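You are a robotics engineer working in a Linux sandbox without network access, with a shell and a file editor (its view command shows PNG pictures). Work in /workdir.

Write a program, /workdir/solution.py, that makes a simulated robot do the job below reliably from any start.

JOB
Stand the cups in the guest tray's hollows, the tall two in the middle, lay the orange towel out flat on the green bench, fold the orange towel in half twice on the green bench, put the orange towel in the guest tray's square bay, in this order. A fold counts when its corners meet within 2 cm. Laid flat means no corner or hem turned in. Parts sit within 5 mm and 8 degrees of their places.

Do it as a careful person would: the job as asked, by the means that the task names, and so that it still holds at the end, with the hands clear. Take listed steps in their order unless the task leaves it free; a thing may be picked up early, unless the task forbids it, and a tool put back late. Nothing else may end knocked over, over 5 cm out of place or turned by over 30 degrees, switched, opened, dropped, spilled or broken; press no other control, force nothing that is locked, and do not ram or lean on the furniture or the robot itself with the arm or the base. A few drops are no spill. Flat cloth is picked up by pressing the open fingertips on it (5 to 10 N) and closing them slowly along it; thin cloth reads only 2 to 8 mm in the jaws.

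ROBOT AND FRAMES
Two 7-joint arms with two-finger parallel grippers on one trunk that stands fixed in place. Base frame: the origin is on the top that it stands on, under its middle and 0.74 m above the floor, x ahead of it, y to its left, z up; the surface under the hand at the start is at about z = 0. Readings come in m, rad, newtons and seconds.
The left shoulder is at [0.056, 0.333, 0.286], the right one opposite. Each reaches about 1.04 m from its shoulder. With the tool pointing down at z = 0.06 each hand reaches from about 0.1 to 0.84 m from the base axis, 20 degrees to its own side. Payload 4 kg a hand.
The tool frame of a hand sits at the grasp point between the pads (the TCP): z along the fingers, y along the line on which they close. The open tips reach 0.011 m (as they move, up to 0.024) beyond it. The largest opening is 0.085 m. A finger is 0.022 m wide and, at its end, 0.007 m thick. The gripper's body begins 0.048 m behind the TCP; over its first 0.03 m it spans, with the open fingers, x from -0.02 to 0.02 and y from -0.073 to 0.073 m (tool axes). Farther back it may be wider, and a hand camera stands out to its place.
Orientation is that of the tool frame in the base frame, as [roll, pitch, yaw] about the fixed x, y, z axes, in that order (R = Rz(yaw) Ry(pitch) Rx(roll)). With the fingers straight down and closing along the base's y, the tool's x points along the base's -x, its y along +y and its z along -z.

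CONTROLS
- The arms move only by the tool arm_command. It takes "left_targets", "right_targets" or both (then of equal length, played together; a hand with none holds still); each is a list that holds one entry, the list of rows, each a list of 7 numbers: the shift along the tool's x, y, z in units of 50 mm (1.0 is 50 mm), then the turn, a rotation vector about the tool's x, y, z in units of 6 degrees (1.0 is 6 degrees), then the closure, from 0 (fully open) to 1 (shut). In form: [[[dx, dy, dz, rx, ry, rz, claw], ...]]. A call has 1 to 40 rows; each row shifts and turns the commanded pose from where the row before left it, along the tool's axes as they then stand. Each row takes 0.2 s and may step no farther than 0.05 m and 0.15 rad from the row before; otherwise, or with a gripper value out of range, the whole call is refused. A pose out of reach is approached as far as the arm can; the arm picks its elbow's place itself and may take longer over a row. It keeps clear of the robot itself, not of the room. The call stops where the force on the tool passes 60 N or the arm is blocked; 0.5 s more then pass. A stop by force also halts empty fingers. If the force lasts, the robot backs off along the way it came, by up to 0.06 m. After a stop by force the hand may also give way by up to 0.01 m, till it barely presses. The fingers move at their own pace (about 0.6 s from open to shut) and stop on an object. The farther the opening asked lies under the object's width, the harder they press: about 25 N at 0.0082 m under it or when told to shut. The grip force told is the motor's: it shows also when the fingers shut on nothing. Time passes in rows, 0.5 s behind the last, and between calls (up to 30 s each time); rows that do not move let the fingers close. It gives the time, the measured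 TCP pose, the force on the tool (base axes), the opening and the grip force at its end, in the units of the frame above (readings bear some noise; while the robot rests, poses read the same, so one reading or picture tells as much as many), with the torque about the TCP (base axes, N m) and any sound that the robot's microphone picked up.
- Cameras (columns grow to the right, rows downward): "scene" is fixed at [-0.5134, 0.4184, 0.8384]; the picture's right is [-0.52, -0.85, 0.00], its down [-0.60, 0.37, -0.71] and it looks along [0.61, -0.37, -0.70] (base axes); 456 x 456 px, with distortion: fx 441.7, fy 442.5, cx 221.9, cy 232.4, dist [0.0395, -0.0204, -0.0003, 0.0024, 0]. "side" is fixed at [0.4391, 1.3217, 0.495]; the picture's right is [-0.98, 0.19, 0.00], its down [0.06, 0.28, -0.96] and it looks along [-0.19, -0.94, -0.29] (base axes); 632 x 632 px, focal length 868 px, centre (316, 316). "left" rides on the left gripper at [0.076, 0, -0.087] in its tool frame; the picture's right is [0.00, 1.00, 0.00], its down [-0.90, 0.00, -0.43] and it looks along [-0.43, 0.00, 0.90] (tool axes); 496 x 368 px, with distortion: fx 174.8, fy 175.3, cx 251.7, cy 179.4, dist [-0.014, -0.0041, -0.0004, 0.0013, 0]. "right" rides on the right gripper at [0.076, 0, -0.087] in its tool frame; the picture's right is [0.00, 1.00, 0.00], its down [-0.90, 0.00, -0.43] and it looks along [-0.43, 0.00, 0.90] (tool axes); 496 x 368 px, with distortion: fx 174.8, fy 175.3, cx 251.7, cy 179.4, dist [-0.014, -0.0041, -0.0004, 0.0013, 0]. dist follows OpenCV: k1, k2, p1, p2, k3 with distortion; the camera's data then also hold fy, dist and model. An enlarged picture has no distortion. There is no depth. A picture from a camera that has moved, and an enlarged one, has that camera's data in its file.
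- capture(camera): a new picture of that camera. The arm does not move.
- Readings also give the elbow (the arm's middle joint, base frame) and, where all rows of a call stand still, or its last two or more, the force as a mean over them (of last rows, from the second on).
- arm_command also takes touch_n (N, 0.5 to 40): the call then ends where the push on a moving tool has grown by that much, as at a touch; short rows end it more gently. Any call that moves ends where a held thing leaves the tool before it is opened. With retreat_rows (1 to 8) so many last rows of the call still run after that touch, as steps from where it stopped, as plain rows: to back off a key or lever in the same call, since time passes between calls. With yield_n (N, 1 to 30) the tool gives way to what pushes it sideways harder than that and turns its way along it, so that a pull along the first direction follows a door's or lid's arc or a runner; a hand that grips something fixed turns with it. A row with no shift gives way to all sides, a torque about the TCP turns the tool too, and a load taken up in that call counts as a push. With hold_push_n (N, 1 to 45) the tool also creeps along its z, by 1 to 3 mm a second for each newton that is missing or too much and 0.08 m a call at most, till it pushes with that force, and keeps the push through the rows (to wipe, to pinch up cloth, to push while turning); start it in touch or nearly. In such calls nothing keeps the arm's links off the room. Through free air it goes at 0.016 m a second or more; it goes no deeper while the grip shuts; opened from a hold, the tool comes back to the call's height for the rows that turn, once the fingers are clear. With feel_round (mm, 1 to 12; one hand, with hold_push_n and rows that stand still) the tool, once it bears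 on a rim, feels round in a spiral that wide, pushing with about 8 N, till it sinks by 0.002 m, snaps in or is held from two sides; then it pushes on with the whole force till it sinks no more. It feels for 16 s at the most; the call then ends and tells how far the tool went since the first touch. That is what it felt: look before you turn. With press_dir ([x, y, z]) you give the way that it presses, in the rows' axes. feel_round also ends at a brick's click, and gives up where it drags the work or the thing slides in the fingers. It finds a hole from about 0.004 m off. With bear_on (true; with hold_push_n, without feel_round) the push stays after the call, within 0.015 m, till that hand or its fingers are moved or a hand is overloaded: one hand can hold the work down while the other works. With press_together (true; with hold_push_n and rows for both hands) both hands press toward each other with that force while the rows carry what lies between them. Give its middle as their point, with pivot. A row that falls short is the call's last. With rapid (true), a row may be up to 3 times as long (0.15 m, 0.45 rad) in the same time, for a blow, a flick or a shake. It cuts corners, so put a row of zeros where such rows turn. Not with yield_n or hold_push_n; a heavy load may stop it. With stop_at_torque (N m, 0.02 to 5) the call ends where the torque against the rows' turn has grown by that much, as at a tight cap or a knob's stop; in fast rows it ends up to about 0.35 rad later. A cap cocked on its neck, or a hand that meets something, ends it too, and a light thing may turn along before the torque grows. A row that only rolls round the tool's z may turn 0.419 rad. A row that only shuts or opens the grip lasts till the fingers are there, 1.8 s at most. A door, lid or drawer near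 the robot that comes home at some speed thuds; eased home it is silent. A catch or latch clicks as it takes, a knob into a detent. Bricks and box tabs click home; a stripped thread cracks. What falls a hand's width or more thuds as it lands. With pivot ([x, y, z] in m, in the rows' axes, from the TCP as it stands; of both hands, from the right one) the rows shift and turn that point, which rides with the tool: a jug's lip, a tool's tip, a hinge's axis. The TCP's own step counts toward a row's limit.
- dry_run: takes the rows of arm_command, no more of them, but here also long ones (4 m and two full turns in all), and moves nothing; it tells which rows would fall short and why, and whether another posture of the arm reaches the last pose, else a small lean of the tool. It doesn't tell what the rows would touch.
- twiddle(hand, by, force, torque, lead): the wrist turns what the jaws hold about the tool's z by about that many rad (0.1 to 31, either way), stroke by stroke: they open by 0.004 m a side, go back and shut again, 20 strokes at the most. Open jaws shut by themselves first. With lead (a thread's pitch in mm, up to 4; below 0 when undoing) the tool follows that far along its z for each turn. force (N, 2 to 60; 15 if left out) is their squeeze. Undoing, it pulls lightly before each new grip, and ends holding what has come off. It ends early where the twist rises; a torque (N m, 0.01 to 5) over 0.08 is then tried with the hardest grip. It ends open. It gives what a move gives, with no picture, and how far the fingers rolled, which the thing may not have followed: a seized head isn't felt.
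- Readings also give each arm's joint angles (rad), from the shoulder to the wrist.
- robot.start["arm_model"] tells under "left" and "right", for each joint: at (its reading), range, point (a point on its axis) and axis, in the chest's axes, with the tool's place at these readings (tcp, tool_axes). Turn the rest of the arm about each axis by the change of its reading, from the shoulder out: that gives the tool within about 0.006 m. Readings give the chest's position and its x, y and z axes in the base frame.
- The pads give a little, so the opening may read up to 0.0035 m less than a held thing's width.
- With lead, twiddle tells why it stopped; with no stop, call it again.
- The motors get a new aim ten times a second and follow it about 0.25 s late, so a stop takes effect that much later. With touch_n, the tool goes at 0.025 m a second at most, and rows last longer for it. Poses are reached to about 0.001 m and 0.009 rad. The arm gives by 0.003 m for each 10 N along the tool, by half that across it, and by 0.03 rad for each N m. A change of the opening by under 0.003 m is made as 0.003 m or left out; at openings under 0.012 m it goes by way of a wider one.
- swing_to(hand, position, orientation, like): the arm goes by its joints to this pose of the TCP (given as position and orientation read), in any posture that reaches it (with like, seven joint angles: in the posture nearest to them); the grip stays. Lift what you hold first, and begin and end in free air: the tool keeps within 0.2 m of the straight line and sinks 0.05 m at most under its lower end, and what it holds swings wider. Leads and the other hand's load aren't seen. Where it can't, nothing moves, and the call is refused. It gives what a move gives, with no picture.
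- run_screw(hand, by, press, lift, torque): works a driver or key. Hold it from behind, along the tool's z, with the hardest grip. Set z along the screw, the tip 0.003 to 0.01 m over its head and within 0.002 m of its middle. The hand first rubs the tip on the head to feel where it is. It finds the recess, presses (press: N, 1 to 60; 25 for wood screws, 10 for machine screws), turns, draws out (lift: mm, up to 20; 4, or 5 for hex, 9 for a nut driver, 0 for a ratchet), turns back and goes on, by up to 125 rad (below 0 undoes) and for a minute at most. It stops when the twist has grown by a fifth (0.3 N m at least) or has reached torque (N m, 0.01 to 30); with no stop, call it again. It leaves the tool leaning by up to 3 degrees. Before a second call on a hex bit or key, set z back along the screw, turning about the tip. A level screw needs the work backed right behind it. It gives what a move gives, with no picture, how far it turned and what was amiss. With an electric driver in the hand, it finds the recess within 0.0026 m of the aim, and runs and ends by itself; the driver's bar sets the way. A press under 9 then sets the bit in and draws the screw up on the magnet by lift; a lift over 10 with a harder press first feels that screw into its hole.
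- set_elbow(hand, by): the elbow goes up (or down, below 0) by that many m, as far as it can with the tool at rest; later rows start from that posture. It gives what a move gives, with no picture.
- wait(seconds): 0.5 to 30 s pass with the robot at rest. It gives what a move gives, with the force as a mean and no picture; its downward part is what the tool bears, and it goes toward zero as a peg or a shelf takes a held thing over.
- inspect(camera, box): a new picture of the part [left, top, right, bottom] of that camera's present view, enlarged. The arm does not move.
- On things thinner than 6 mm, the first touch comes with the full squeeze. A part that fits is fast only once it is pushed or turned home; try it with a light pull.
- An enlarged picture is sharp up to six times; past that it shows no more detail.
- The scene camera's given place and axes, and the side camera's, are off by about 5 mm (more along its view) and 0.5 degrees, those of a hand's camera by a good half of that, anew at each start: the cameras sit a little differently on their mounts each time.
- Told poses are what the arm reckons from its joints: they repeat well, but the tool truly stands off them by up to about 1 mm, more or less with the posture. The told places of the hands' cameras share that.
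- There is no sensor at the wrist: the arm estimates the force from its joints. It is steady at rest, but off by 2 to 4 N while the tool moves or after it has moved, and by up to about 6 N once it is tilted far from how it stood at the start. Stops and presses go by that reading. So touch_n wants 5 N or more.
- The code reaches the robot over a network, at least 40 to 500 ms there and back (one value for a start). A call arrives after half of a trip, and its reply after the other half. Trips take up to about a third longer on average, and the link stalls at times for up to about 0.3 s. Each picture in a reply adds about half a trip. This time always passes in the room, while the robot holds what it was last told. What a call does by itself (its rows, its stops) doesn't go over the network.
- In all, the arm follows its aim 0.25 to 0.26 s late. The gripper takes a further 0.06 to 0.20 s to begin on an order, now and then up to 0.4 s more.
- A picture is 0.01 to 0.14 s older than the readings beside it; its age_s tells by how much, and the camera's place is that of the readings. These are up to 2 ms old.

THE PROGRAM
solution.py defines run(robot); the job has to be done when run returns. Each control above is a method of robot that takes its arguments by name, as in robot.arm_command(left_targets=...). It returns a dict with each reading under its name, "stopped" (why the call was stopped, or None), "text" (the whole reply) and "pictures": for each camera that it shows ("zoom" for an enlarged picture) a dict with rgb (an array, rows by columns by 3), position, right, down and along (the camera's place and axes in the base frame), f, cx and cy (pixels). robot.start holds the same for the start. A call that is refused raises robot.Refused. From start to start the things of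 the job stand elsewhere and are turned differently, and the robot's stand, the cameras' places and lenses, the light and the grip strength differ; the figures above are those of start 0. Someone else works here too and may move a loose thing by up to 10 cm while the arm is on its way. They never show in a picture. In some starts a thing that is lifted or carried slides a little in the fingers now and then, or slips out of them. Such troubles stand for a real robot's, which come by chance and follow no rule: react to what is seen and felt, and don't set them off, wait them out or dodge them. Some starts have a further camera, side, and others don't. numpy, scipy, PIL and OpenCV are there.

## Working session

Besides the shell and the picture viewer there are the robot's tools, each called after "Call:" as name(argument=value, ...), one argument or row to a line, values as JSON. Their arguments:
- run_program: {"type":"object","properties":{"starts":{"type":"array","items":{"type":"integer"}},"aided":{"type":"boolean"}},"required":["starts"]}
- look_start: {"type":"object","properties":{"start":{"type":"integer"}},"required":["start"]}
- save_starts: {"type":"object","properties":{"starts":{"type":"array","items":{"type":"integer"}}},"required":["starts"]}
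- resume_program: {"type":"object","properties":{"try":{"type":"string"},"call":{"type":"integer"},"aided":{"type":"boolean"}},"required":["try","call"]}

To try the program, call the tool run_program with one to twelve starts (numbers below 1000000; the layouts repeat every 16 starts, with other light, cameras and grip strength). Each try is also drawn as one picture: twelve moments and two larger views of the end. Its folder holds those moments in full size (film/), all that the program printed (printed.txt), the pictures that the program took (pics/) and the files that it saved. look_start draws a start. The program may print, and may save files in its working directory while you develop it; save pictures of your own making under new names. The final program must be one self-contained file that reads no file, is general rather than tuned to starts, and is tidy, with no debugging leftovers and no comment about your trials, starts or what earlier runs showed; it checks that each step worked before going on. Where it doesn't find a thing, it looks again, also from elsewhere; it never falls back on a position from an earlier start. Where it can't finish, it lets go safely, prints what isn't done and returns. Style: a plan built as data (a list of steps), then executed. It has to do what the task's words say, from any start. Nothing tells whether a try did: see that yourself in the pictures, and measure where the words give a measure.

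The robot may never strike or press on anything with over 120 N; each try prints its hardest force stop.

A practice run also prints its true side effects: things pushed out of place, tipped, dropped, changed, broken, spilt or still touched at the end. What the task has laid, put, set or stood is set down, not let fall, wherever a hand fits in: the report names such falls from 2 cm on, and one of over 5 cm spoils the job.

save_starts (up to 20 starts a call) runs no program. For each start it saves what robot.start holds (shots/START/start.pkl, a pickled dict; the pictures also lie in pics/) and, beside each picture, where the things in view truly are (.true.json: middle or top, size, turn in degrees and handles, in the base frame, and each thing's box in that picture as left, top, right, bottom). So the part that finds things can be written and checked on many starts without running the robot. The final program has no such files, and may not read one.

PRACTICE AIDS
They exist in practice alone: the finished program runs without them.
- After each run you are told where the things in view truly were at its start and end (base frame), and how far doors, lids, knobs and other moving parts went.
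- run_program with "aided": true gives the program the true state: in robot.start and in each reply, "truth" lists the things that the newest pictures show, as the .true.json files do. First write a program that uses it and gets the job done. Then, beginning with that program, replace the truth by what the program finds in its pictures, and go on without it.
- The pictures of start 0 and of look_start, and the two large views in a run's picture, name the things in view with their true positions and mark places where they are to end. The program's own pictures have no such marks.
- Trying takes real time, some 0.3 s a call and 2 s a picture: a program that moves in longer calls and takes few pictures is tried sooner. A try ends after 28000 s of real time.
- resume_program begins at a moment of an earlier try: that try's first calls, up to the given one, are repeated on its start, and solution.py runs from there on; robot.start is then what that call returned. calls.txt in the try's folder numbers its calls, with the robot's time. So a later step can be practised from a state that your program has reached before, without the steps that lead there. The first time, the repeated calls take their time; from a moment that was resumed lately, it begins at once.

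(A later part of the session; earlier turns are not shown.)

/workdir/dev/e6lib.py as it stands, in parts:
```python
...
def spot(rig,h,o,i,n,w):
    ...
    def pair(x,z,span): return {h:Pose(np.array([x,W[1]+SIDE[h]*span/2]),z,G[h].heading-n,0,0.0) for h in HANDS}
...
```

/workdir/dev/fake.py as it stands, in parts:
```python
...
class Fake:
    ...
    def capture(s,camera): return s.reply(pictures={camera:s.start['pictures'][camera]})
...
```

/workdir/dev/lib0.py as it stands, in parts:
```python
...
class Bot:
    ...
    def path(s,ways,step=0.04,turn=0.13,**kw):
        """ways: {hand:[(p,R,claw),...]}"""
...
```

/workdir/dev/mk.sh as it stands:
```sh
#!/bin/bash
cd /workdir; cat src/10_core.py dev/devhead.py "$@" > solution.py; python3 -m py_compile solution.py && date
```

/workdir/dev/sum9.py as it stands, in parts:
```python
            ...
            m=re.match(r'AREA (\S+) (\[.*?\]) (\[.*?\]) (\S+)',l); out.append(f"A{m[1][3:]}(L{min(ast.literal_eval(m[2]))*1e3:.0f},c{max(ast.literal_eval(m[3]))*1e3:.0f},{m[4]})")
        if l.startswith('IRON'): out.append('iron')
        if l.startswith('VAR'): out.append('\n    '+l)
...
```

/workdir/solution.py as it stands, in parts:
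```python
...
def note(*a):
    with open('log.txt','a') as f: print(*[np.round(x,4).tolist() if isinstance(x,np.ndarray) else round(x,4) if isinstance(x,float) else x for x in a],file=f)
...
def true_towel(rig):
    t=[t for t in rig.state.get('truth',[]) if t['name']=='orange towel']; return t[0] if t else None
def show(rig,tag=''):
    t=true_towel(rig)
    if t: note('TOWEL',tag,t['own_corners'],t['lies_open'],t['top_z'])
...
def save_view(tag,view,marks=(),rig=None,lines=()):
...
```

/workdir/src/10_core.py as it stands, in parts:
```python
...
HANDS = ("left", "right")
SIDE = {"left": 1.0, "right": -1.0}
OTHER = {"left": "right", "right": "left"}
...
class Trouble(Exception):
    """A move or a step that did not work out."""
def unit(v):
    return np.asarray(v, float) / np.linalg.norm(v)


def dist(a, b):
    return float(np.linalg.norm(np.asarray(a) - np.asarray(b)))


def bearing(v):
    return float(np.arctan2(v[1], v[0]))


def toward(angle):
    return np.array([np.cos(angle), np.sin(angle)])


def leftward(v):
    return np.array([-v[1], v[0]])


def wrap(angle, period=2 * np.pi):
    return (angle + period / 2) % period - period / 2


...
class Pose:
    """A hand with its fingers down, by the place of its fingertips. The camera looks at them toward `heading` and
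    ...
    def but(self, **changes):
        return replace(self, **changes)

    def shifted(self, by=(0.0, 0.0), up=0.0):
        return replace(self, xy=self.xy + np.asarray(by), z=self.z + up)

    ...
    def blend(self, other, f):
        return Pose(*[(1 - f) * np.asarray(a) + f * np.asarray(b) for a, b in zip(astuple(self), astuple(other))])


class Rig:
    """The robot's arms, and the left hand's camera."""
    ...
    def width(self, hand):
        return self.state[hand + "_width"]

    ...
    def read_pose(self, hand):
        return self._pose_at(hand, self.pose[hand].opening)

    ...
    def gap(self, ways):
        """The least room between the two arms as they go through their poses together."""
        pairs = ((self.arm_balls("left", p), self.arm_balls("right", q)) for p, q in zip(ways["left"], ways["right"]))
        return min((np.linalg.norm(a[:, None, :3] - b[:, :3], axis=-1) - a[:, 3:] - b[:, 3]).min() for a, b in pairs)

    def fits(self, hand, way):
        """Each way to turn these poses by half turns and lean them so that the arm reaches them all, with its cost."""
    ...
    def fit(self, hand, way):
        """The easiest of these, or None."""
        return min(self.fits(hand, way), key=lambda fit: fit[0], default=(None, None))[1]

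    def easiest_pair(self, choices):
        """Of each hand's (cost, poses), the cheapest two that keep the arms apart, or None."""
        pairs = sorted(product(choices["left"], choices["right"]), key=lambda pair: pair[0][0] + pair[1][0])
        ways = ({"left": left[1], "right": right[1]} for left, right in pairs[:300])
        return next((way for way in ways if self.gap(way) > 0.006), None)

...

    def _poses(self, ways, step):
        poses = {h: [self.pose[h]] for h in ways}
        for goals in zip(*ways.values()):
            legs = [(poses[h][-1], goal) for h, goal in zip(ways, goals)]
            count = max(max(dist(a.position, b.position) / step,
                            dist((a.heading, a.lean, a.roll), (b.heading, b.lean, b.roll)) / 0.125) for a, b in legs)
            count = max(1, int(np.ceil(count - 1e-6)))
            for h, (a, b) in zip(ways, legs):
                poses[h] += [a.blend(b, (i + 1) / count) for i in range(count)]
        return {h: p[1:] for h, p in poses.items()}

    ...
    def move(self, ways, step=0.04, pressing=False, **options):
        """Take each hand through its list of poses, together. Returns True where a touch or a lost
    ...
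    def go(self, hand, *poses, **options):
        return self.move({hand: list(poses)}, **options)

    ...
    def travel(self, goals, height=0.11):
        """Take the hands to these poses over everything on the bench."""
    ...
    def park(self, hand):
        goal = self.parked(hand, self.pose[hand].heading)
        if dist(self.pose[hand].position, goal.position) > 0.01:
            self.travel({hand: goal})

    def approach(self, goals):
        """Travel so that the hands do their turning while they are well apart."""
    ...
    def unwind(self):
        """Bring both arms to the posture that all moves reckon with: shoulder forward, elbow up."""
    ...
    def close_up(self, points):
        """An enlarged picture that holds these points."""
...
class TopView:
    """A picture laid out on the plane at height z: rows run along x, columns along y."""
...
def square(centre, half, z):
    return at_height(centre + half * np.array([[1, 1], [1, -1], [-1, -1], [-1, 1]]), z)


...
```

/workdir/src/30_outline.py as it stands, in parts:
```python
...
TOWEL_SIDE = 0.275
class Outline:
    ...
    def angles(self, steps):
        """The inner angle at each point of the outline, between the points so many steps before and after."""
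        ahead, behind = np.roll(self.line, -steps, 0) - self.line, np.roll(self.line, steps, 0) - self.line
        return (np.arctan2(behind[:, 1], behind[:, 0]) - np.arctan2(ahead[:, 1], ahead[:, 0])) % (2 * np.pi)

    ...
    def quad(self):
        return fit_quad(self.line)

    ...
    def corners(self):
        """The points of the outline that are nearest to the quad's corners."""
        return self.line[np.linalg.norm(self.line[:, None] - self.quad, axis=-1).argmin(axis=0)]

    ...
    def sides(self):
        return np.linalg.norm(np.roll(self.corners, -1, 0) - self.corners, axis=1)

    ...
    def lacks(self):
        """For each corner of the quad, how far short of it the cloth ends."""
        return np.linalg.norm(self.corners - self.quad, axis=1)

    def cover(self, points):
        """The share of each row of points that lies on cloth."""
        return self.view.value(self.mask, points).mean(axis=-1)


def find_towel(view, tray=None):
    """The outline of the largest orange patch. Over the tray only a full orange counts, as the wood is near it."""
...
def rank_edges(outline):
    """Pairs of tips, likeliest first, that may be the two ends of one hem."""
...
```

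View /workdir/start0/pics/000_side.png

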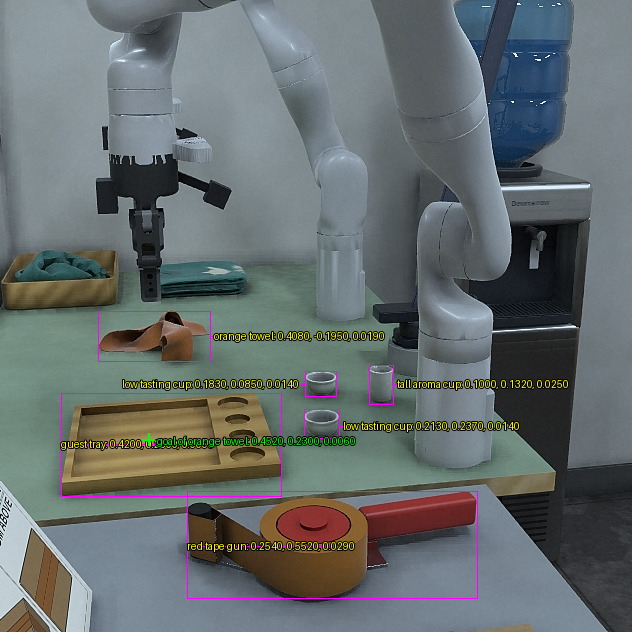

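View /workdir/runs/018_start8/film.png

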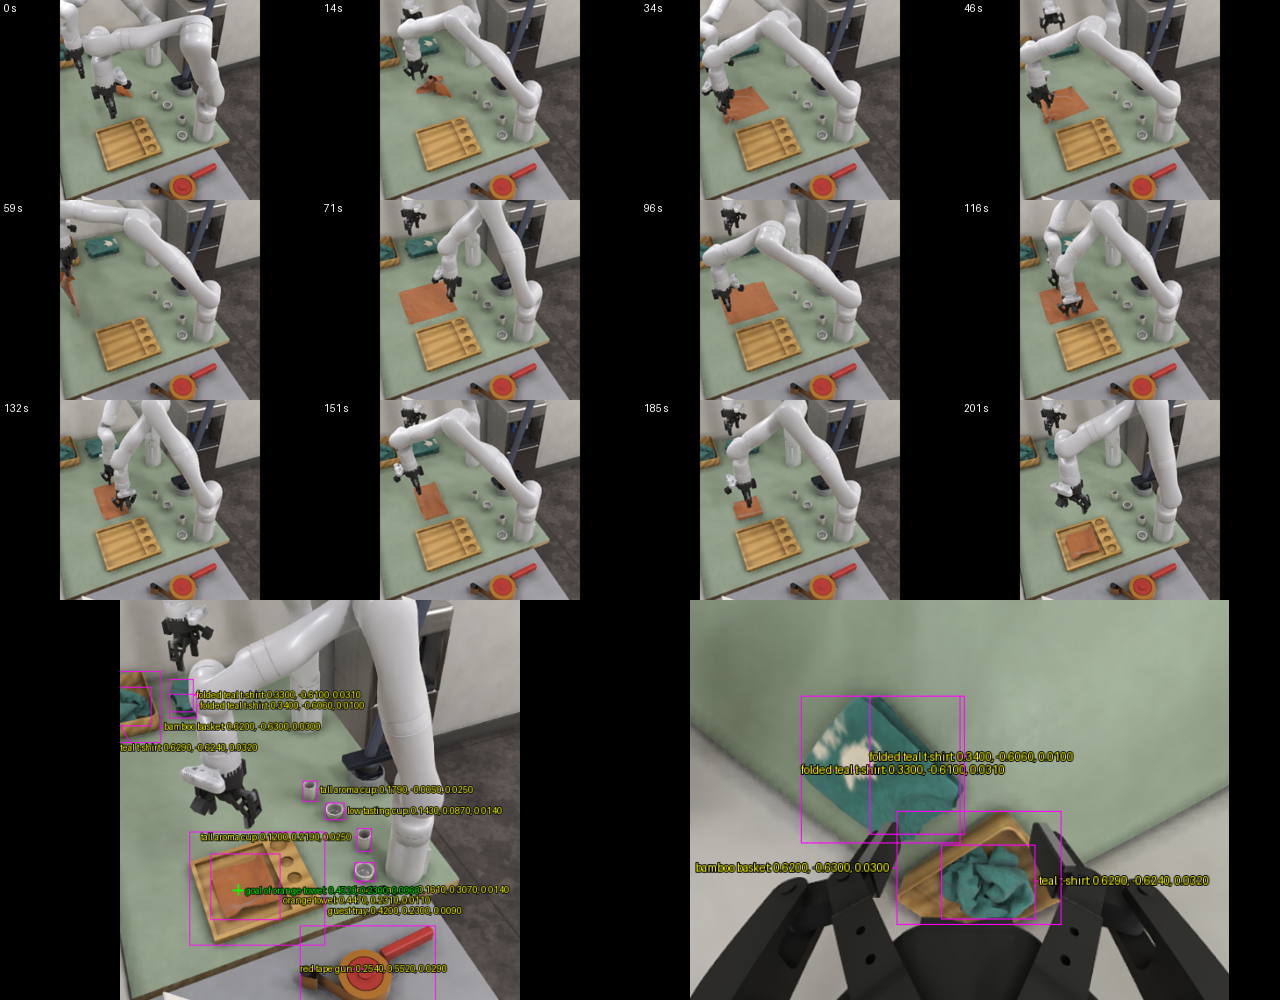

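```bash
cd /workdir && python3 - <<'E'
import re
p='src/10_core.py'; s=open(p).read()
old=s[s.index('    def easiest_pair(self, choices):'):s.index('    def _poses(self, ways, step):')]
new='''    def easiest_pair(self, choices, join=lambda ways: ways):
        """Of each hand's (cost, poses), the cheapest two that keep the arms apart, or None.
        `join` adapts the two ways to each other."""
        pairs = sorted(product(choices["left"], choices["right"]), key=lambda pair: pair[0][0] + pair[1][0])
        for room in (0.02, 0.006):
            for left, right in pairs[:40 if room > 0.01 else 300]:
                ways = join({"left": left[1], "right": right[1]})
                if self.gap(ways) > room:
                    return ways
        return None

    def fit_all(self, ways):
        """These ways of one or both hands, fitted to the arms."""
        if len(ways) == 2:
            fitted = self.easiest_pair({h: list(self.fits(h, way)) for h, way in ways.items()})
        else:
            fitted = {h: self.fit(h, way) for h, way in ways.items()}
        if not (fitted and all(fitted.values())):
            raise Trouble("the hands do not get there")
        return fitted

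'''
s=s.replace(old,new); open(p,'w').write(s)
E
cat > src/40_cloth.py <<'E'

# ---------------------------------------------------------------- handling cloth

LAYER = 0.0012                       # thickness of one layer of the towel
PRESS = 0.0034                       # how far under the touch the fingertips aim, for about 7 N
CLOSING = 0.007                      # how far the jaws close in one row of a pinch


def together(ways, index):
    return {h: way[index] for h, way in ways.items()}


def press_on(rig, poses, layers, depth):
    """Bring the fingertips down on so many layers of cloth; gives the poses that press `depth` under the touch."""
    rig.approach({h: p.but(z=0.1) for h, p in poses.items()})
    rig.move({h: [p.but(z=layers * LAYER + above) for above in (0.018, 0.006, -0.0027)] for h, p in poses.items()}, pressing=True)
    return {h: p.but(z=rig.read_pose(h).z - depth) for h, p in poses.items()}


def pinch(rig, grips, stays, layers=1, depth=PRESS, closing=CLOSING):
    """Press the open fingertips on the cloth and close them along it; gives the hands that then hold it.
    `stays` points to the finger that stays in place, or is zero where both move."""
    rows = round(max(p.opening for p in grips.values()) / closing)
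    ways = {}
    for h, start in press_on(rig, grips, layers, depth).items():
        shut = start.shifted(stays[h] * start.opening / 2).but(opening=0.0)
        ways[h] = ([start.blend(shut, f) for f in np.linspace(0, 1, rows + 1)]
                   + [shut.shifted(up=up) for up in (depth, depth + 0.002, 0.01, 0.025)])
    rig.move(ways)
    note('HELD', [rig.width(h) for h in grips]); show(rig, 'pinched')  # DEV
    return [h for h in grips if holds(rig, h, layers)]


def holds(rig, hand, layers=1):
    return rig.width(hand) > 2 * LAYER * (layers - 0.6)


def smooth_out(rig, openings, stays, layers=1):
    """Let go with the fingertips pressed on the cloth, which draws the pinched ridge flat."""
    rows = max(4, round(max(openings.values()) / 0.009))
    ways = {}
    for h, opening in openings.items():
        shut = rig.pose[h].but(z=layers * LAYER - 0.0012)
        apart = shut.shifted(-stays[h] * opening / 2).but(opening=opening)
        ways[h] = [shut.blend(apart, f) for f in np.linspace(0, 1, rows + 1)] + [apart.shifted(up=up) for up in (0.002, 0.02, 0.08)]
    rig.move(ways)
    show(rig, 'released')  # DEV


def inner_fingers(grips):
    """For each hand, the way to its finger that is nearer to the other hand."""
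    middle = np.mean([p.xy for p in grips.values()], axis=0)
    across = {h: leftward(toward(p.heading)) for h, p in grips.items()}
    return {h: across[h] * np.sign(across[h] @ (middle - p.xy)) for h, p in grips.items()}


def both_fingers(grips):
    return {h: np.zeros(2) for h in grips}
E
cat > src/45_spread.py <<'E'

# ---------------------------------------------------------------- laying the towel flat

PINCH = 0.035                        # opening of the jaws for a pinch of one layer
HANG = 0.305                         # height from which the towel hangs free by an edge
HANG_BY_CORNER = 0.41
LAYING = ((0.0, 0.275), (0.02, 0.254), (0.085, 0.236), (0.14, 0.19), (0.32, 0.016), (0.34, 0.006))  # run, height


def spots_near(outline, index, heading):
    """Grips near a tip of the outline that have cloth under and between both fingers, with their costs."""
    pad = np.array(list(product((-0.009, -0.003, 0.003, 0.009), (PINCH / 2 + 0.002, PINCH / 2 + 0.008))))
    between = np.array(list(product((-0.009, 0, 0.009), np.linspace(-PINCH / 2, PINCH / 2, 7))))
    offsets = 0.003 * np.array(list(product(range(-18, 19), repeat=2)))
    places = outline.line[index] + offsets[np.argsort(np.linalg.norm(offsets, axis=1))]
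    spots = []
    for turn in np.radians(range(-60, 61, 15)):
        axes = np.array([toward(heading + turn), leftward(toward(heading + turn))])
        covered = [outline.cover(places[:, None] + part @ axes) for part in (between, pad, -pad)]
        good = places[(covered[0] > 0.95) & (covered[1] > 0.7) & (covered[2] > 0.7)]
        spots += [(dist(place, outline.line[index]) + 0.006 * abs(turn), Pose(place, 0.0, heading + turn, PINCH))
                  for place in good[:81:40]]
    return sorted(spots, key=lambda spot: spot[0])


@dataclass
class Edge:
    """An edge of the towel to lift it by: the outline's points at its ends, by hand."""
    outline: Outline
    ends: dict
    inward: np.ndarray
    clean: bool

    @property
    def middle(self):
        return self.outline.line[list(self.ends.values())].mean(axis=0)

    @property
    def along(self):
        return unit(self.outline.line[self.ends["left"]] - self.outline.line[self.ends["right"]])

    @property
    def heading(self):
        return bearing(self.along) - np.pi / 2

    @property
    def onward(self):
        """Whether the edge gets laid away from the robot (1) or toward it (-1), so that the same face stays up."""
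        return -np.sign(self.inward @ toward(self.heading))

    def spots(self, hand):
        if not self.clean:
            return spots_near(self.outline, self.ends[hand], self.heading)
        end, along = self.outline.line[self.ends[hand]], -SIDE[hand] * self.along
        return [(deeper, Pose(end + (0.026 + deeper) * along + (0.012 + deeper / 2) * self.inward, 0.0, self.heading, PINCH))
                for deeper in (0.0, 0.009, 0.018)]

    def way(self, hand, grip, centre):
        """The poses of one hand: pinch, turn the edge square to the robot, hang, lay down."""
        half = dist(*self.outline.line[list(self.ends.values())]) / 2 - 0.04
        start = centre - [0.21 if self.onward > 0 else -0.155, 0]
        across = leftward(toward(grip.heading))
        shut = grip.shifted(-SIDE[hand] * np.sign(across @ self.along) * across * PINCH / 2).but(opening=0.0)
        turning = [Pose((1 - f) * self.middle + f * start + SIDE[hand] * half * leftward(toward((1 - f) * self.heading)),
                        0.11 + f * (HANG - 0.11), grip.heading - f * self.heading, 0.0, (1 - f) * grip.lean)
                   for f in np.linspace(0, 1, 4)]
        return [grip, shut] + turning + [turning[-1].shifted([self.onward * run, 0]).but(z=z) for run, z in LAYING]


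@dataclass
class Laid:
    """What the hands know of the edge that they laid down last."""
    middle: np.ndarray
    onward: float
    trusted: bool                    # it was a single hem, and laying it once more is worth a try

    def is_same(self, edge):
        return dist(edge.middle, self.middle) < 0.06


def likely_edges(outline, laid):
    """The outline's edges, those first that most likely are one hem from corner to corner."""
    edges = []
    for cost, first, last in rank_edges(outline):
        a, b = outline.line[first], outline.line[last]
        ends = dict(zip(("right", "left"), sorted((first, last), key=lambda i: bearing(outline.line[i] + [0.1, 0]))))
        edge = Edge(outline, ends, leftward(unit(b - a)), cost < 0.012 and dist(a, b) > 0.25)
        if laid and laid.is_same(edge):
            cost += -0.01 if laid.trusted else 0.04
        edges.append((cost, edge))
    return [edge for _, edge in sorted(edges, key=lambda pair: pair[0])]


def held_apart(ways, span):
    """These ways, with the hands so far apart from the lift on."""
    middles = [(p.xy + q.xy) / 2 for p, q in zip(*ways.values())]
    return {h: way[:2] + [p.but(xy=m + span / 2 * unit(p.xy - m)) for p, m in zip(way[2:], middles[2:])] for h, way in ways.items()}


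def plan_spread(rig, edge, centre, allowed):
    """The cheapest pair of ways for this edge that keeps the arms apart, or None."""
    choices = {h: [] for h in HANDS}
    for h in HANDS:
        spots = [spot for spot in edge.spots(h) if allowed(spot[1])][:4]
        for (cost, grip), lean in product(spots, (0, 0.12, -0.12)):
            choices[h] += [(cost + 0.04 * effort, way) for effort, way in rig.fits(h, edge.way(h, grip.but(lean=lean), centre))]
    slack = 0.006 if edge.clean else 0.0
    return rig.easiest_pair(choices, lambda ways: held_apart(ways, dist(ways["left"][1].xy, ways["right"][1].xy) + slack))


def spread(job, edge, ways):
    """Lift the towel by both ends of an edge, draw that edge taut and lay the towel down, dragging it out."""
    rig, grips = job.rig, together(ways, 0)
    holding = pinch(rig, grips, inner_fingers(grips))
    if len(holding) < 2:
        job.missed += [grips[h].xy for h in HANDS if h not in holding]
        return smooth_out(rig, {h: 0.04 for h in HANDS}, inner_fingers(grips))
    hem = edge.clean and max(rig.width(h) for h in HANDS) < 2.3 * LAYER
    again = job.laid is not None and job.laid.is_same(edge)
    job.missed, job.laid = [], Laid((ways["left"][-1].xy + ways["right"][-1].xy) / 2, edge.onward, hem and not again)
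    rig.move({h: way[2:6] for h, way in ways.items()}, step=0.035)
    show(rig, 'hang')  # DEV
    if not edge.clean and all(holds(rig, h) for h in HANDS):
        rig.move({h: way[5:6] for h, way in held_apart(ways, 0.29).items()}, step=0.003, touch_n=6)
        ways = held_apart(ways, dist(rig.pose["left"].xy, rig.pose["right"].xy) - 0.002)
        note('SPAN', dist(rig.pose["left"].xy, rig.pose["right"].xy))  # DEV
    holding = [h for h in HANDS if holds(rig, h)]
    if len(holding) == 2:
        rig.move({h: way[6:] for h, way in ways.items()}, step=0.025)
        smooth_out(rig, {h: PINCH for h in HANDS}, inner_fingers(rig.pose))
    elif holding:
        job.laid = None
        rig.park(OTHER[holding[0]])
        rig.go(holding[0], *held_apart(ways, 0.001)[holding[0]][6:], step=0.025)
        smooth_out(rig, {holding[0]: PINCH}, both_fingers(holding))


def hang_out(job, tips):
    """Lift the towel by its top layer at one of these tips, so that it falls open, and lay it down at length."""
    rig, towel = job.rig, job.towel
    start = job.work - [0.23, 0]
    for index, hand in product(tips, ("right", "left")):
        outward = -towel.inward(index)
        spots = [spot for _, spot in spots_near(towel, index, bearing(outward) + np.pi / 2) if job.allows(spot)]
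        if not spots:
            continue
        grip = spots[0].but(opening=PINCH - 0.004)
        shut = grip.but(opening=0.0)
        hanging = shut.but(xy=start, z=HANG_BY_CORNER, heading=grip.heading - wrap(bearing(outward)))
        laying = ((0.02, 0.36), (0.08, 0.32), (0.36, 0.016), (0.38, 0.006))
        way = rig.fit(hand, [grip, shut.but(z=0.2), shut.blend(hanging, 0.5).but(xy=job.work, z=0.36), hanging]
                      + [hanging.shifted([run, 0]).but(z=z) for run, z in laying])
        if way:
            break
    else:
        raise Trouble("no hand gets to a corner of the towel")
    if pinch(rig, {hand: way[0]}, both_fingers([hand])):
        job.missed, job.laid = [], None
        rig.go(hand, *way[1:], step=0.03)
    else:
        job.missed.append(grip.xy)
    smooth_out(rig, {hand: PINCH}, both_fingers([hand]))


def stretch(rig, first, second, by):
    """Press a fingertip on the towel at each of two places and slide them apart, which draws out the folds between."""
    places = dict(zip(("right", "left"), sorted((first, second), key=lambda p: p[1] + 0.6 * p[0])))
    tips = {h: Pose(places[h], 0.0, 0.0, 0.012) for h in HANDS}
    tips = together(rig.fit_all({h: [p, p.shifted(by * unit(p.xy - places[OTHER[h]]))] for h, p in tips.items()}), 0)
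    down = press_on(rig, tips, 1, 0.002)
    apart = {h: p.shifted(by * unit(p.xy - places[OTHER[h]])) for h, p in down.items()}
    rig.move({h: [down[h].blend(p, f) for f in np.linspace(0, 1, 7)] + [p] + [p.shifted(up=up) for up in (0.004, 0.02, 0.08)]
              for h, p in apart.items()})


def stretch_side(rig, outline, side):
    a, b = outline.quad[side], outline.quad[(side + 1) % 4]
    along = unit(b - a)
    stretch(rig, a + 0.032 * along + 0.025 * leftward(along), b - 0.032 * along + 0.025 * leftward(along),
            (TOWEL_SIDE - outline.sides[side]) / 2 + 0.006)
E
cat > src/50_fold.py <<'E'

# ---------------------------------------------------------------- folding the towel

AHEAD, LEFT = np.eye(2)
RUN_UP = 0.2                         # how far a hanging fold is dragged as it is laid down


def from_side(quad, way):
    """The quad's corners, starting with those of the side that faces this way."""
    return np.roll(quad, -np.argmax((quad + np.roll(quad, -1, 0)) @ way), 0)


def folding_way(grip, way, end, low):
    """The poses that lift a pinched middle line till both halves hang, and lay them down toward `way`."""
    top = TOWEL_SIDE / 2 - grip.opening / 2
    last = grip.but(xy=end, opening=0.0, heading=grip.heading + wrap(bearing(way) + np.pi / 2 - grip.heading, np.pi))
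    laying = [last.shifted(-way * run).but(z=z) for run, z in (
        (RUN_UP, top + 0.012), (0.17, top - 0.004), (0.12, top - 0.018), (0.06, 0.45 * top), (0.02, low + 0.008), (0, low))]
    return [grip, grip.but(opening=0.0).blend(laying[0], 0.3).but(z=0.08)] + laying


def let_fall(rig, hands, way, wipe, opening=0.03):
    """Open the jaws, and wipe the fold over toward `way` with the finger that is behind it."""
    apart = {h: rig.pose[h].shifted(way * 0.003).but(opening=opening) for h in hands}
    rig.move({h: [rig.pose[h].blend(p, 0.5), p, p, p.shifted(way * wipe, 0.004), p.shifted(way * wipe).but(z=0.06),
                  p.shifted(way * wipe).but(z=0.11)] for h, p in apart.items()}, step=0.015)


def lay_over(rig, ways, way):
    rig.move({h: poses[1:3] for h, poses in ways.items()}, step=0.025)
    gaps(rig, 'hang', way)  # DEV
    rig.move({h: poses[3:] for h, poses in ways.items()}, step=0.02)
    gaps(rig, 'laid', way)  # DEV
    let_fall(rig, ways, way, 0.035)


def fold_once(job):
    """Both hands pinch the ends of the middle line. The hem that was smoothed last goes underneath."""
    rig, way = job.rig, AHEAD * (job.laid.onward if job.laid else -1)
    a, b, c, d = from_side(job.towel.quad, -LEFT)
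    ends = {"right": (a + b) / 2, "left": (c + d) / 2}
    line = unit(ends["left"] - ends["right"])
    back = leftward(line) * np.sign(leftward(line) @ -way)
    half = dist(*ends.values()) / 2 - 0.02
    ways = rig.fit_all({h: folding_way(Pose(ends[h] - SIDE[h] * 0.02 * line + 0.004 * back, 0.0, bearing(line), 0.036),
                                       way, job.work + 0.065 * way + SIDE[h] * half * LEFT, 0.012) for h in HANDS})
    if len(pinch(rig, together(ways, 0), both_fingers(HANDS))) < 2:
        return smooth_out(rig, {h: 0.04 for h in HANDS}, both_fingers(HANDS))
    job.laid = Laid(job.work + 0.065 * way, way[0], False)
    lay_over(rig, ways, way)


def fold_again(job, opening=0.069, depth=0.005, closing=0.005, shift=0.004):
    """The left hand pinches the middle of the strip through both layers, and lays it down toward the tray."""
    rig = job.rig
    a, b, c, d = from_side(job.towel.quad, AHEAD * job.laid.onward)
    length = unit(b - a + c - d) * job.laid.onward
    middle = (a + b + c + d) / 4
    middle = middle + length * ((c + d) / 2 - middle) @ np.outer(length, length) @ length - shift * length
    grip = Pose(middle + 0.004 * unit(a + b - c - d), 0.0, bearing(length) - np.pi / 2, opening)
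    ways = rig.fit_all({"left": folding_way(grip, LEFT, np.array([job.tray.bay[0], job.work[1] + 0.07]), 0.014)})
    pinch(rig, together(ways, 0), both_fingers(ways), 2, depth, closing)
    if not 2.3 * LAYER < rig.width("left") < 5 * LAYER:
        smooth_out(rig, {"left": opening + 0.006}, both_fingers(ways), 2)
        return False
    lay_over(rig, ways, LEFT)
    return True


def carry_to_bay(job, depth=0.035):
    """Take the packet by its fold and draw it over the tray's rim into the bay."""
    rig = job.rig
    a, b, _, _ = from_side(job.towel.quad, LEFT)
    inward, opening = leftward(unit(b - a)), depth + 0.012
    grip = Pose((a + b) / 2 + inward * (depth - opening / 2), 0.0, bearing(-inward) - np.pi / 2, opening)
    lifted = grip.shifted(inward * opening / 2 + 0.02 * LEFT).but(z=0.045, opening=0.0)
    end = Pose(job.tray.bay + LEFT * (0.069 - 0.6 * depth), 0.021, 0.0, 0.0)
    way = rig.fit_all({"left": [grip, lifted] + [end.shifted(-LEFT * run).but(z=z) for run, z in (
        (0.2, 0.055), (0.08, 0.05), (0.02, 0.027), (0, 0.021))]})["left"]
    pinch(rig, {"left": way[0]}, {"left": inward}, 4)
    rig.go("left", *way[1:], step=0.02)
    let_fall(rig, ["left"], LEFT, 0.02, 0.026)
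E
sed -i 's|    middle = middle + length \* ((c + d) / 2 - middle) @ np.outer(length, length) @ length - shift \* length|    middle = middle + (((c + d) / 2 - middle) @ length - shift) * length|' src/50_fold.py
cat > dev/e16.py <<'E'
def variant(): return int(os.getcwd().split('start')[-1].split('/')[0].split('_')[0])
def gaps(rig,tag,way):
    C=np.array(true_towel(rig)['own_corners'])[:,:2]; note('GAPS',tag,'along',np.round(1000*C@way).astype(int),'across',np.round(1000*C@leftward(way)).astype(int),true_towel(rig)['lies_open'],true_towel(rig)['top_z'])
class T:
    def covers(self,grid,m): return np.all(np.abs(grid-self.c)<np.array([0.132,0.122])+m,axis=-1)
TRAY=T()
class Job:
    def __init__(s,robot):
        if 'left' not in robot.start['pictures']: robot.start['pictures']['left']=robot.capture(camera='left')['pictures']['left']
        s.rig=Rig(robot); c=TRAY.c=np.array({6:[.37,.23],9:[.37,.38],11:[.42,.28]}.get(variant()%16,[.42,.23])); s.tray=TRAY; TRAY.bay=c+[0.032,0]
        s.work=np.array([c[0]+0.01,min(0.0,c[1]-0.32)]); s.laid=None; s.missed=[]; s.off=np.zeros(2)
    def allows(s,p): return not TRAY.covers(p.xy,0.03) and all(dist(p.xy,m)>0.009 for m in s.missed)
    def look(s,c,half=0.2,tag='s',z=0.003):
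        rig=s.rig; rig.park('right')
        for _ in range(3):
            at=np.array([min(c[0]+0.02,0.5),max(c[1],-0.12)])
            rig.travel({'left':rig.fit('left',[Pose(at,0.33,0.0 if at[1]<0.2 else 0.7)])[0]})
            P=rig.close_up(square(c,half,0)); v=TopView(P,c,half+0.03,z); o=find_towel(v,TRAY)
            if o.whole: break
            c=o.centre
        if tag=='s' and o.area<0.035: v=TopView(P,c,half+0.03,0.012); o=find_towel(v,TRAY)
        show(rig,tag); save_view(tag,v,o.line[o.tips()],rig); s.towel=o
        if tag=='s': note('AREA',o.area,o.sides,o.lacks,true_towel(rig)['lies_open'])
def flatten(job,N=10,corner=None):
    st=0; best=0; idle=0; rig=job.rig
    for k in range(N+1):
        o=job.towel; near=o.area>0.069 and o.lacks.max()<0.016
        if near and o.lacks.max()<(0.009 if st<2 else 0.012) and o.area>0.072 and o.sides.min()>(0.263 if st<2 else 0.259): return True
        if k==N: return False
        idle=0 if o.area>best+0.003 else idle+1; best=max(best,o.area)
        if near and st<2: note('IRON'); stretch_side(rig,o,o.sides.argmin()); st+=1; idle=0
        else:
            st=0; ways=None
            if corner is None and (idle<3 or job.missed):
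                for edge in likely_edges(o,job.laid):
                    ways=plan_spread(rig,edge,job.work,job.allows)
                    if ways: break
            if ways:
                G=together(ways,0); note('EDGE',edge.clean,rig.gap(ways),G); save_view('plan',o.view,[p.xy for p in G.values()],rig,[[o.line[i] for i in edge.ends.values()]])
                spread(job,edge,ways)
            else:
                tips=sorted(o.tips(),key=(lambda i:o.angles(14)[i]) if corner is None else lambda i:dist(o.line[i],corner)); note('HANGOUT'); save_view('plan',o.view,[o.line[tips[0]]],rig)
                hang_out(job,tips); best=0
                if not job.missed: corner=None
        job.look(job.work)
def shift(job):
    o=job.towel; o.__dict__['quad']=o.quad+job.off
def main(robot):
    job=Job(robot); rig=job.rig; K=variant(); rig.unwind(); job.look(np.array(true_towel(rig)['centre'][:2]),0.16); corner=None
    for cycle in range(2):
        note('VAR cycle',cycle)
        if not flatten(job,corner=corner): return
        C=np.array(true_towel(rig)['own_corners'])[:,:2]; job.off=C.mean(0)-job.towel.corners.mean(0); note('OFF',job.off); shift(job)
        fold_once(job); job.look(job.work,0.18,'fold1'); gaps(rig,'1',AHEAD*job.laid.onward)
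        V=[(0.069,0.005,0.005),(0.08,0.005,0.005),(0.069,0.0026,0.005),(0.069,0.005,0.014)][(K+cycle)%4]; note('VAR',*V)
        for k in range(3):
            shift(job)
            if fold_again(job,V[0]+0.005*[0,1,-1][k],*V[1:]): break
            job.look(job.work,0.18,'fold1'); gaps(rig,'1',AHEAD*job.laid.onward)
        job.look(job.work+[0.02,0],0.14,'fold2',0.006); gaps(rig,'2',LEFT); note('LACK',job.towel.lacks)
        corner=job.towel.centre+0.07*np.array([-job.laid.onward,-1])
    shift(job); carry_to_bay(job); gaps(rig,'bay',LEFT); bay=TRAY.bay; note('BAY',np.array(true_towel(rig)['centre'][:2])-bay)
    rig.travel({'left':rig.fit('left',[Pose(bay,0.25,0.7)])[0]}); save_view('bay',TopView(rig.close_up(square(bay,0.14,0)),bay,0.16,0.008),(),rig)
def run(robot):
    try: main(robot)
    except Exception:
        import traceback; note(traceback.format_exc()); print('failed')
E
sed -i "s|        if l.startswith('IRON'): out.append('iron')|        if l.startswith(('IRON','HANGOUT')): out.append(l.lower())\n        if l.startswith('LACK'): out.append(f'lack{max(ast.literal_eval(l[5:]))*1e3:.0f}')|" dev/sum9.py
dev/mk.sh src/30_outline.py src/40_cloth.py src/45_spread.py src/50_fold.py dev/e16.py
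cat > dev/fk2.py <<'E'
import sys,os,time; sys.path[:0]=['/workdir','/workdir/dev']
import solution,fake,glob,pickle
os.makedirs('/workdir/tmp/fk_start5',exist_ok=True); os.chdir('/workdir/tmp/fk_start5'); open('log.txt','w')
R='/workdir/runs/018_start8/'; s=sorted(glob.glob(R+'v*_s.pkl')); f=[glob.glob(R+f'v*{t}.pkl')[0] for t in('fold1','fold2','bay')]
v=s+[f[0]]*3+[f[1]]+sorted(glob.glob('/workdir/runs/018_start0/v*_s.pkl'))[2:4]+s[-1:]+[f[0]]*3+f[1:]
r=fake.Fake(5,v); r.start['truth']=r.st['truth']=[pickle.load(open(v[0],'rb'))['truth']]; t=time.time()
solution.run(r); os.system("grep -v '^  t\\|^TOWEL\\|^GAPS\\|^HELD\\|^AREA' log.txt | cut -c1-400"); print(time.time()-t)
E
python3 dev/fk2.py
```

```text
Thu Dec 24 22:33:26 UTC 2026
VAR cycle 0
EDGE False 0.011 {'left': Pose(xy=array([ 0.44495289, -0.17727964]), z=0.0, heading=np.float64(1.5113197045463758), opening=0.035, lean=np.float64(0.0), roll=-0.0), 'right': Pose(xy=array([ 0.31420191, -0.25476118]), z=0.0, heading=np.float64(-5.295464378231509), opening=0.035, lean=np.float64(0.0), roll=-0.0)}
SPAN 0.1615
EDGE False 0.0273 {'left': Pose(xy=array([0.56310592, 0.0187275 ]), z=0.0, heading=np.float64(1.9232277191807505), opening=0.035, lean=np.float64(0.0), roll=-0.0), 'right': Pose(xy=array([0.36807697, 0.00564079]), z=0.0, heading=np.float64(-1.480164322208192), opening=0.035, lean=np.float64(0.12), roll=0.0)}
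SPAN 0.1905
IRON
OFF [-0.0001, 0.0007]
VAR 0.08 0.005 0.005
LACK [0.0146, 0.0255, 0.0032, 0.0234]
VAR cycle 1
HANGOUT
EDGE False 0.046 {'left': Pose(xy=array([0.55426403, 0.01569672]), z=0.0, heading=np.float64(0.17998437243695875), opening=0.035, lean=np.float64(0.0), roll=0.0), 'right': Pose(xy=array([ 0.57929856, -0.18330503]), z=0.0, heading=np.float64(-0.08181501536219066), opening=0.035, lean=np.float64(0.0), roll=0.0)}
SPAN 0.1955
OFF [-0.0001, 0.0007]
VAR 0.069 0.0026 0.005
Traceback (most recent call last):
  File "/workdir/solution.py", line 950, in run
    try: main(robot)
         ~~~~^^^^^^^
  File "/workdir/solution.py", line 945, in main
    job.look(job.work+[0.02,0],0.14,'fold2',0.006); gaps(rig,'2',LEFT); note('LACK',job.towel.lacks)
    ~~~~~~~~^^^^^^^^^^^^^^^^^^^^^^^^^^^^^^^^^^^^^^
  File "/workdir/solution.py", line 904, in look
    if o.whole: break
       ^^^^^^^
AttributeError: 'NoneType' object has no attribute 'whole'

failed
1.4350686073303223
```

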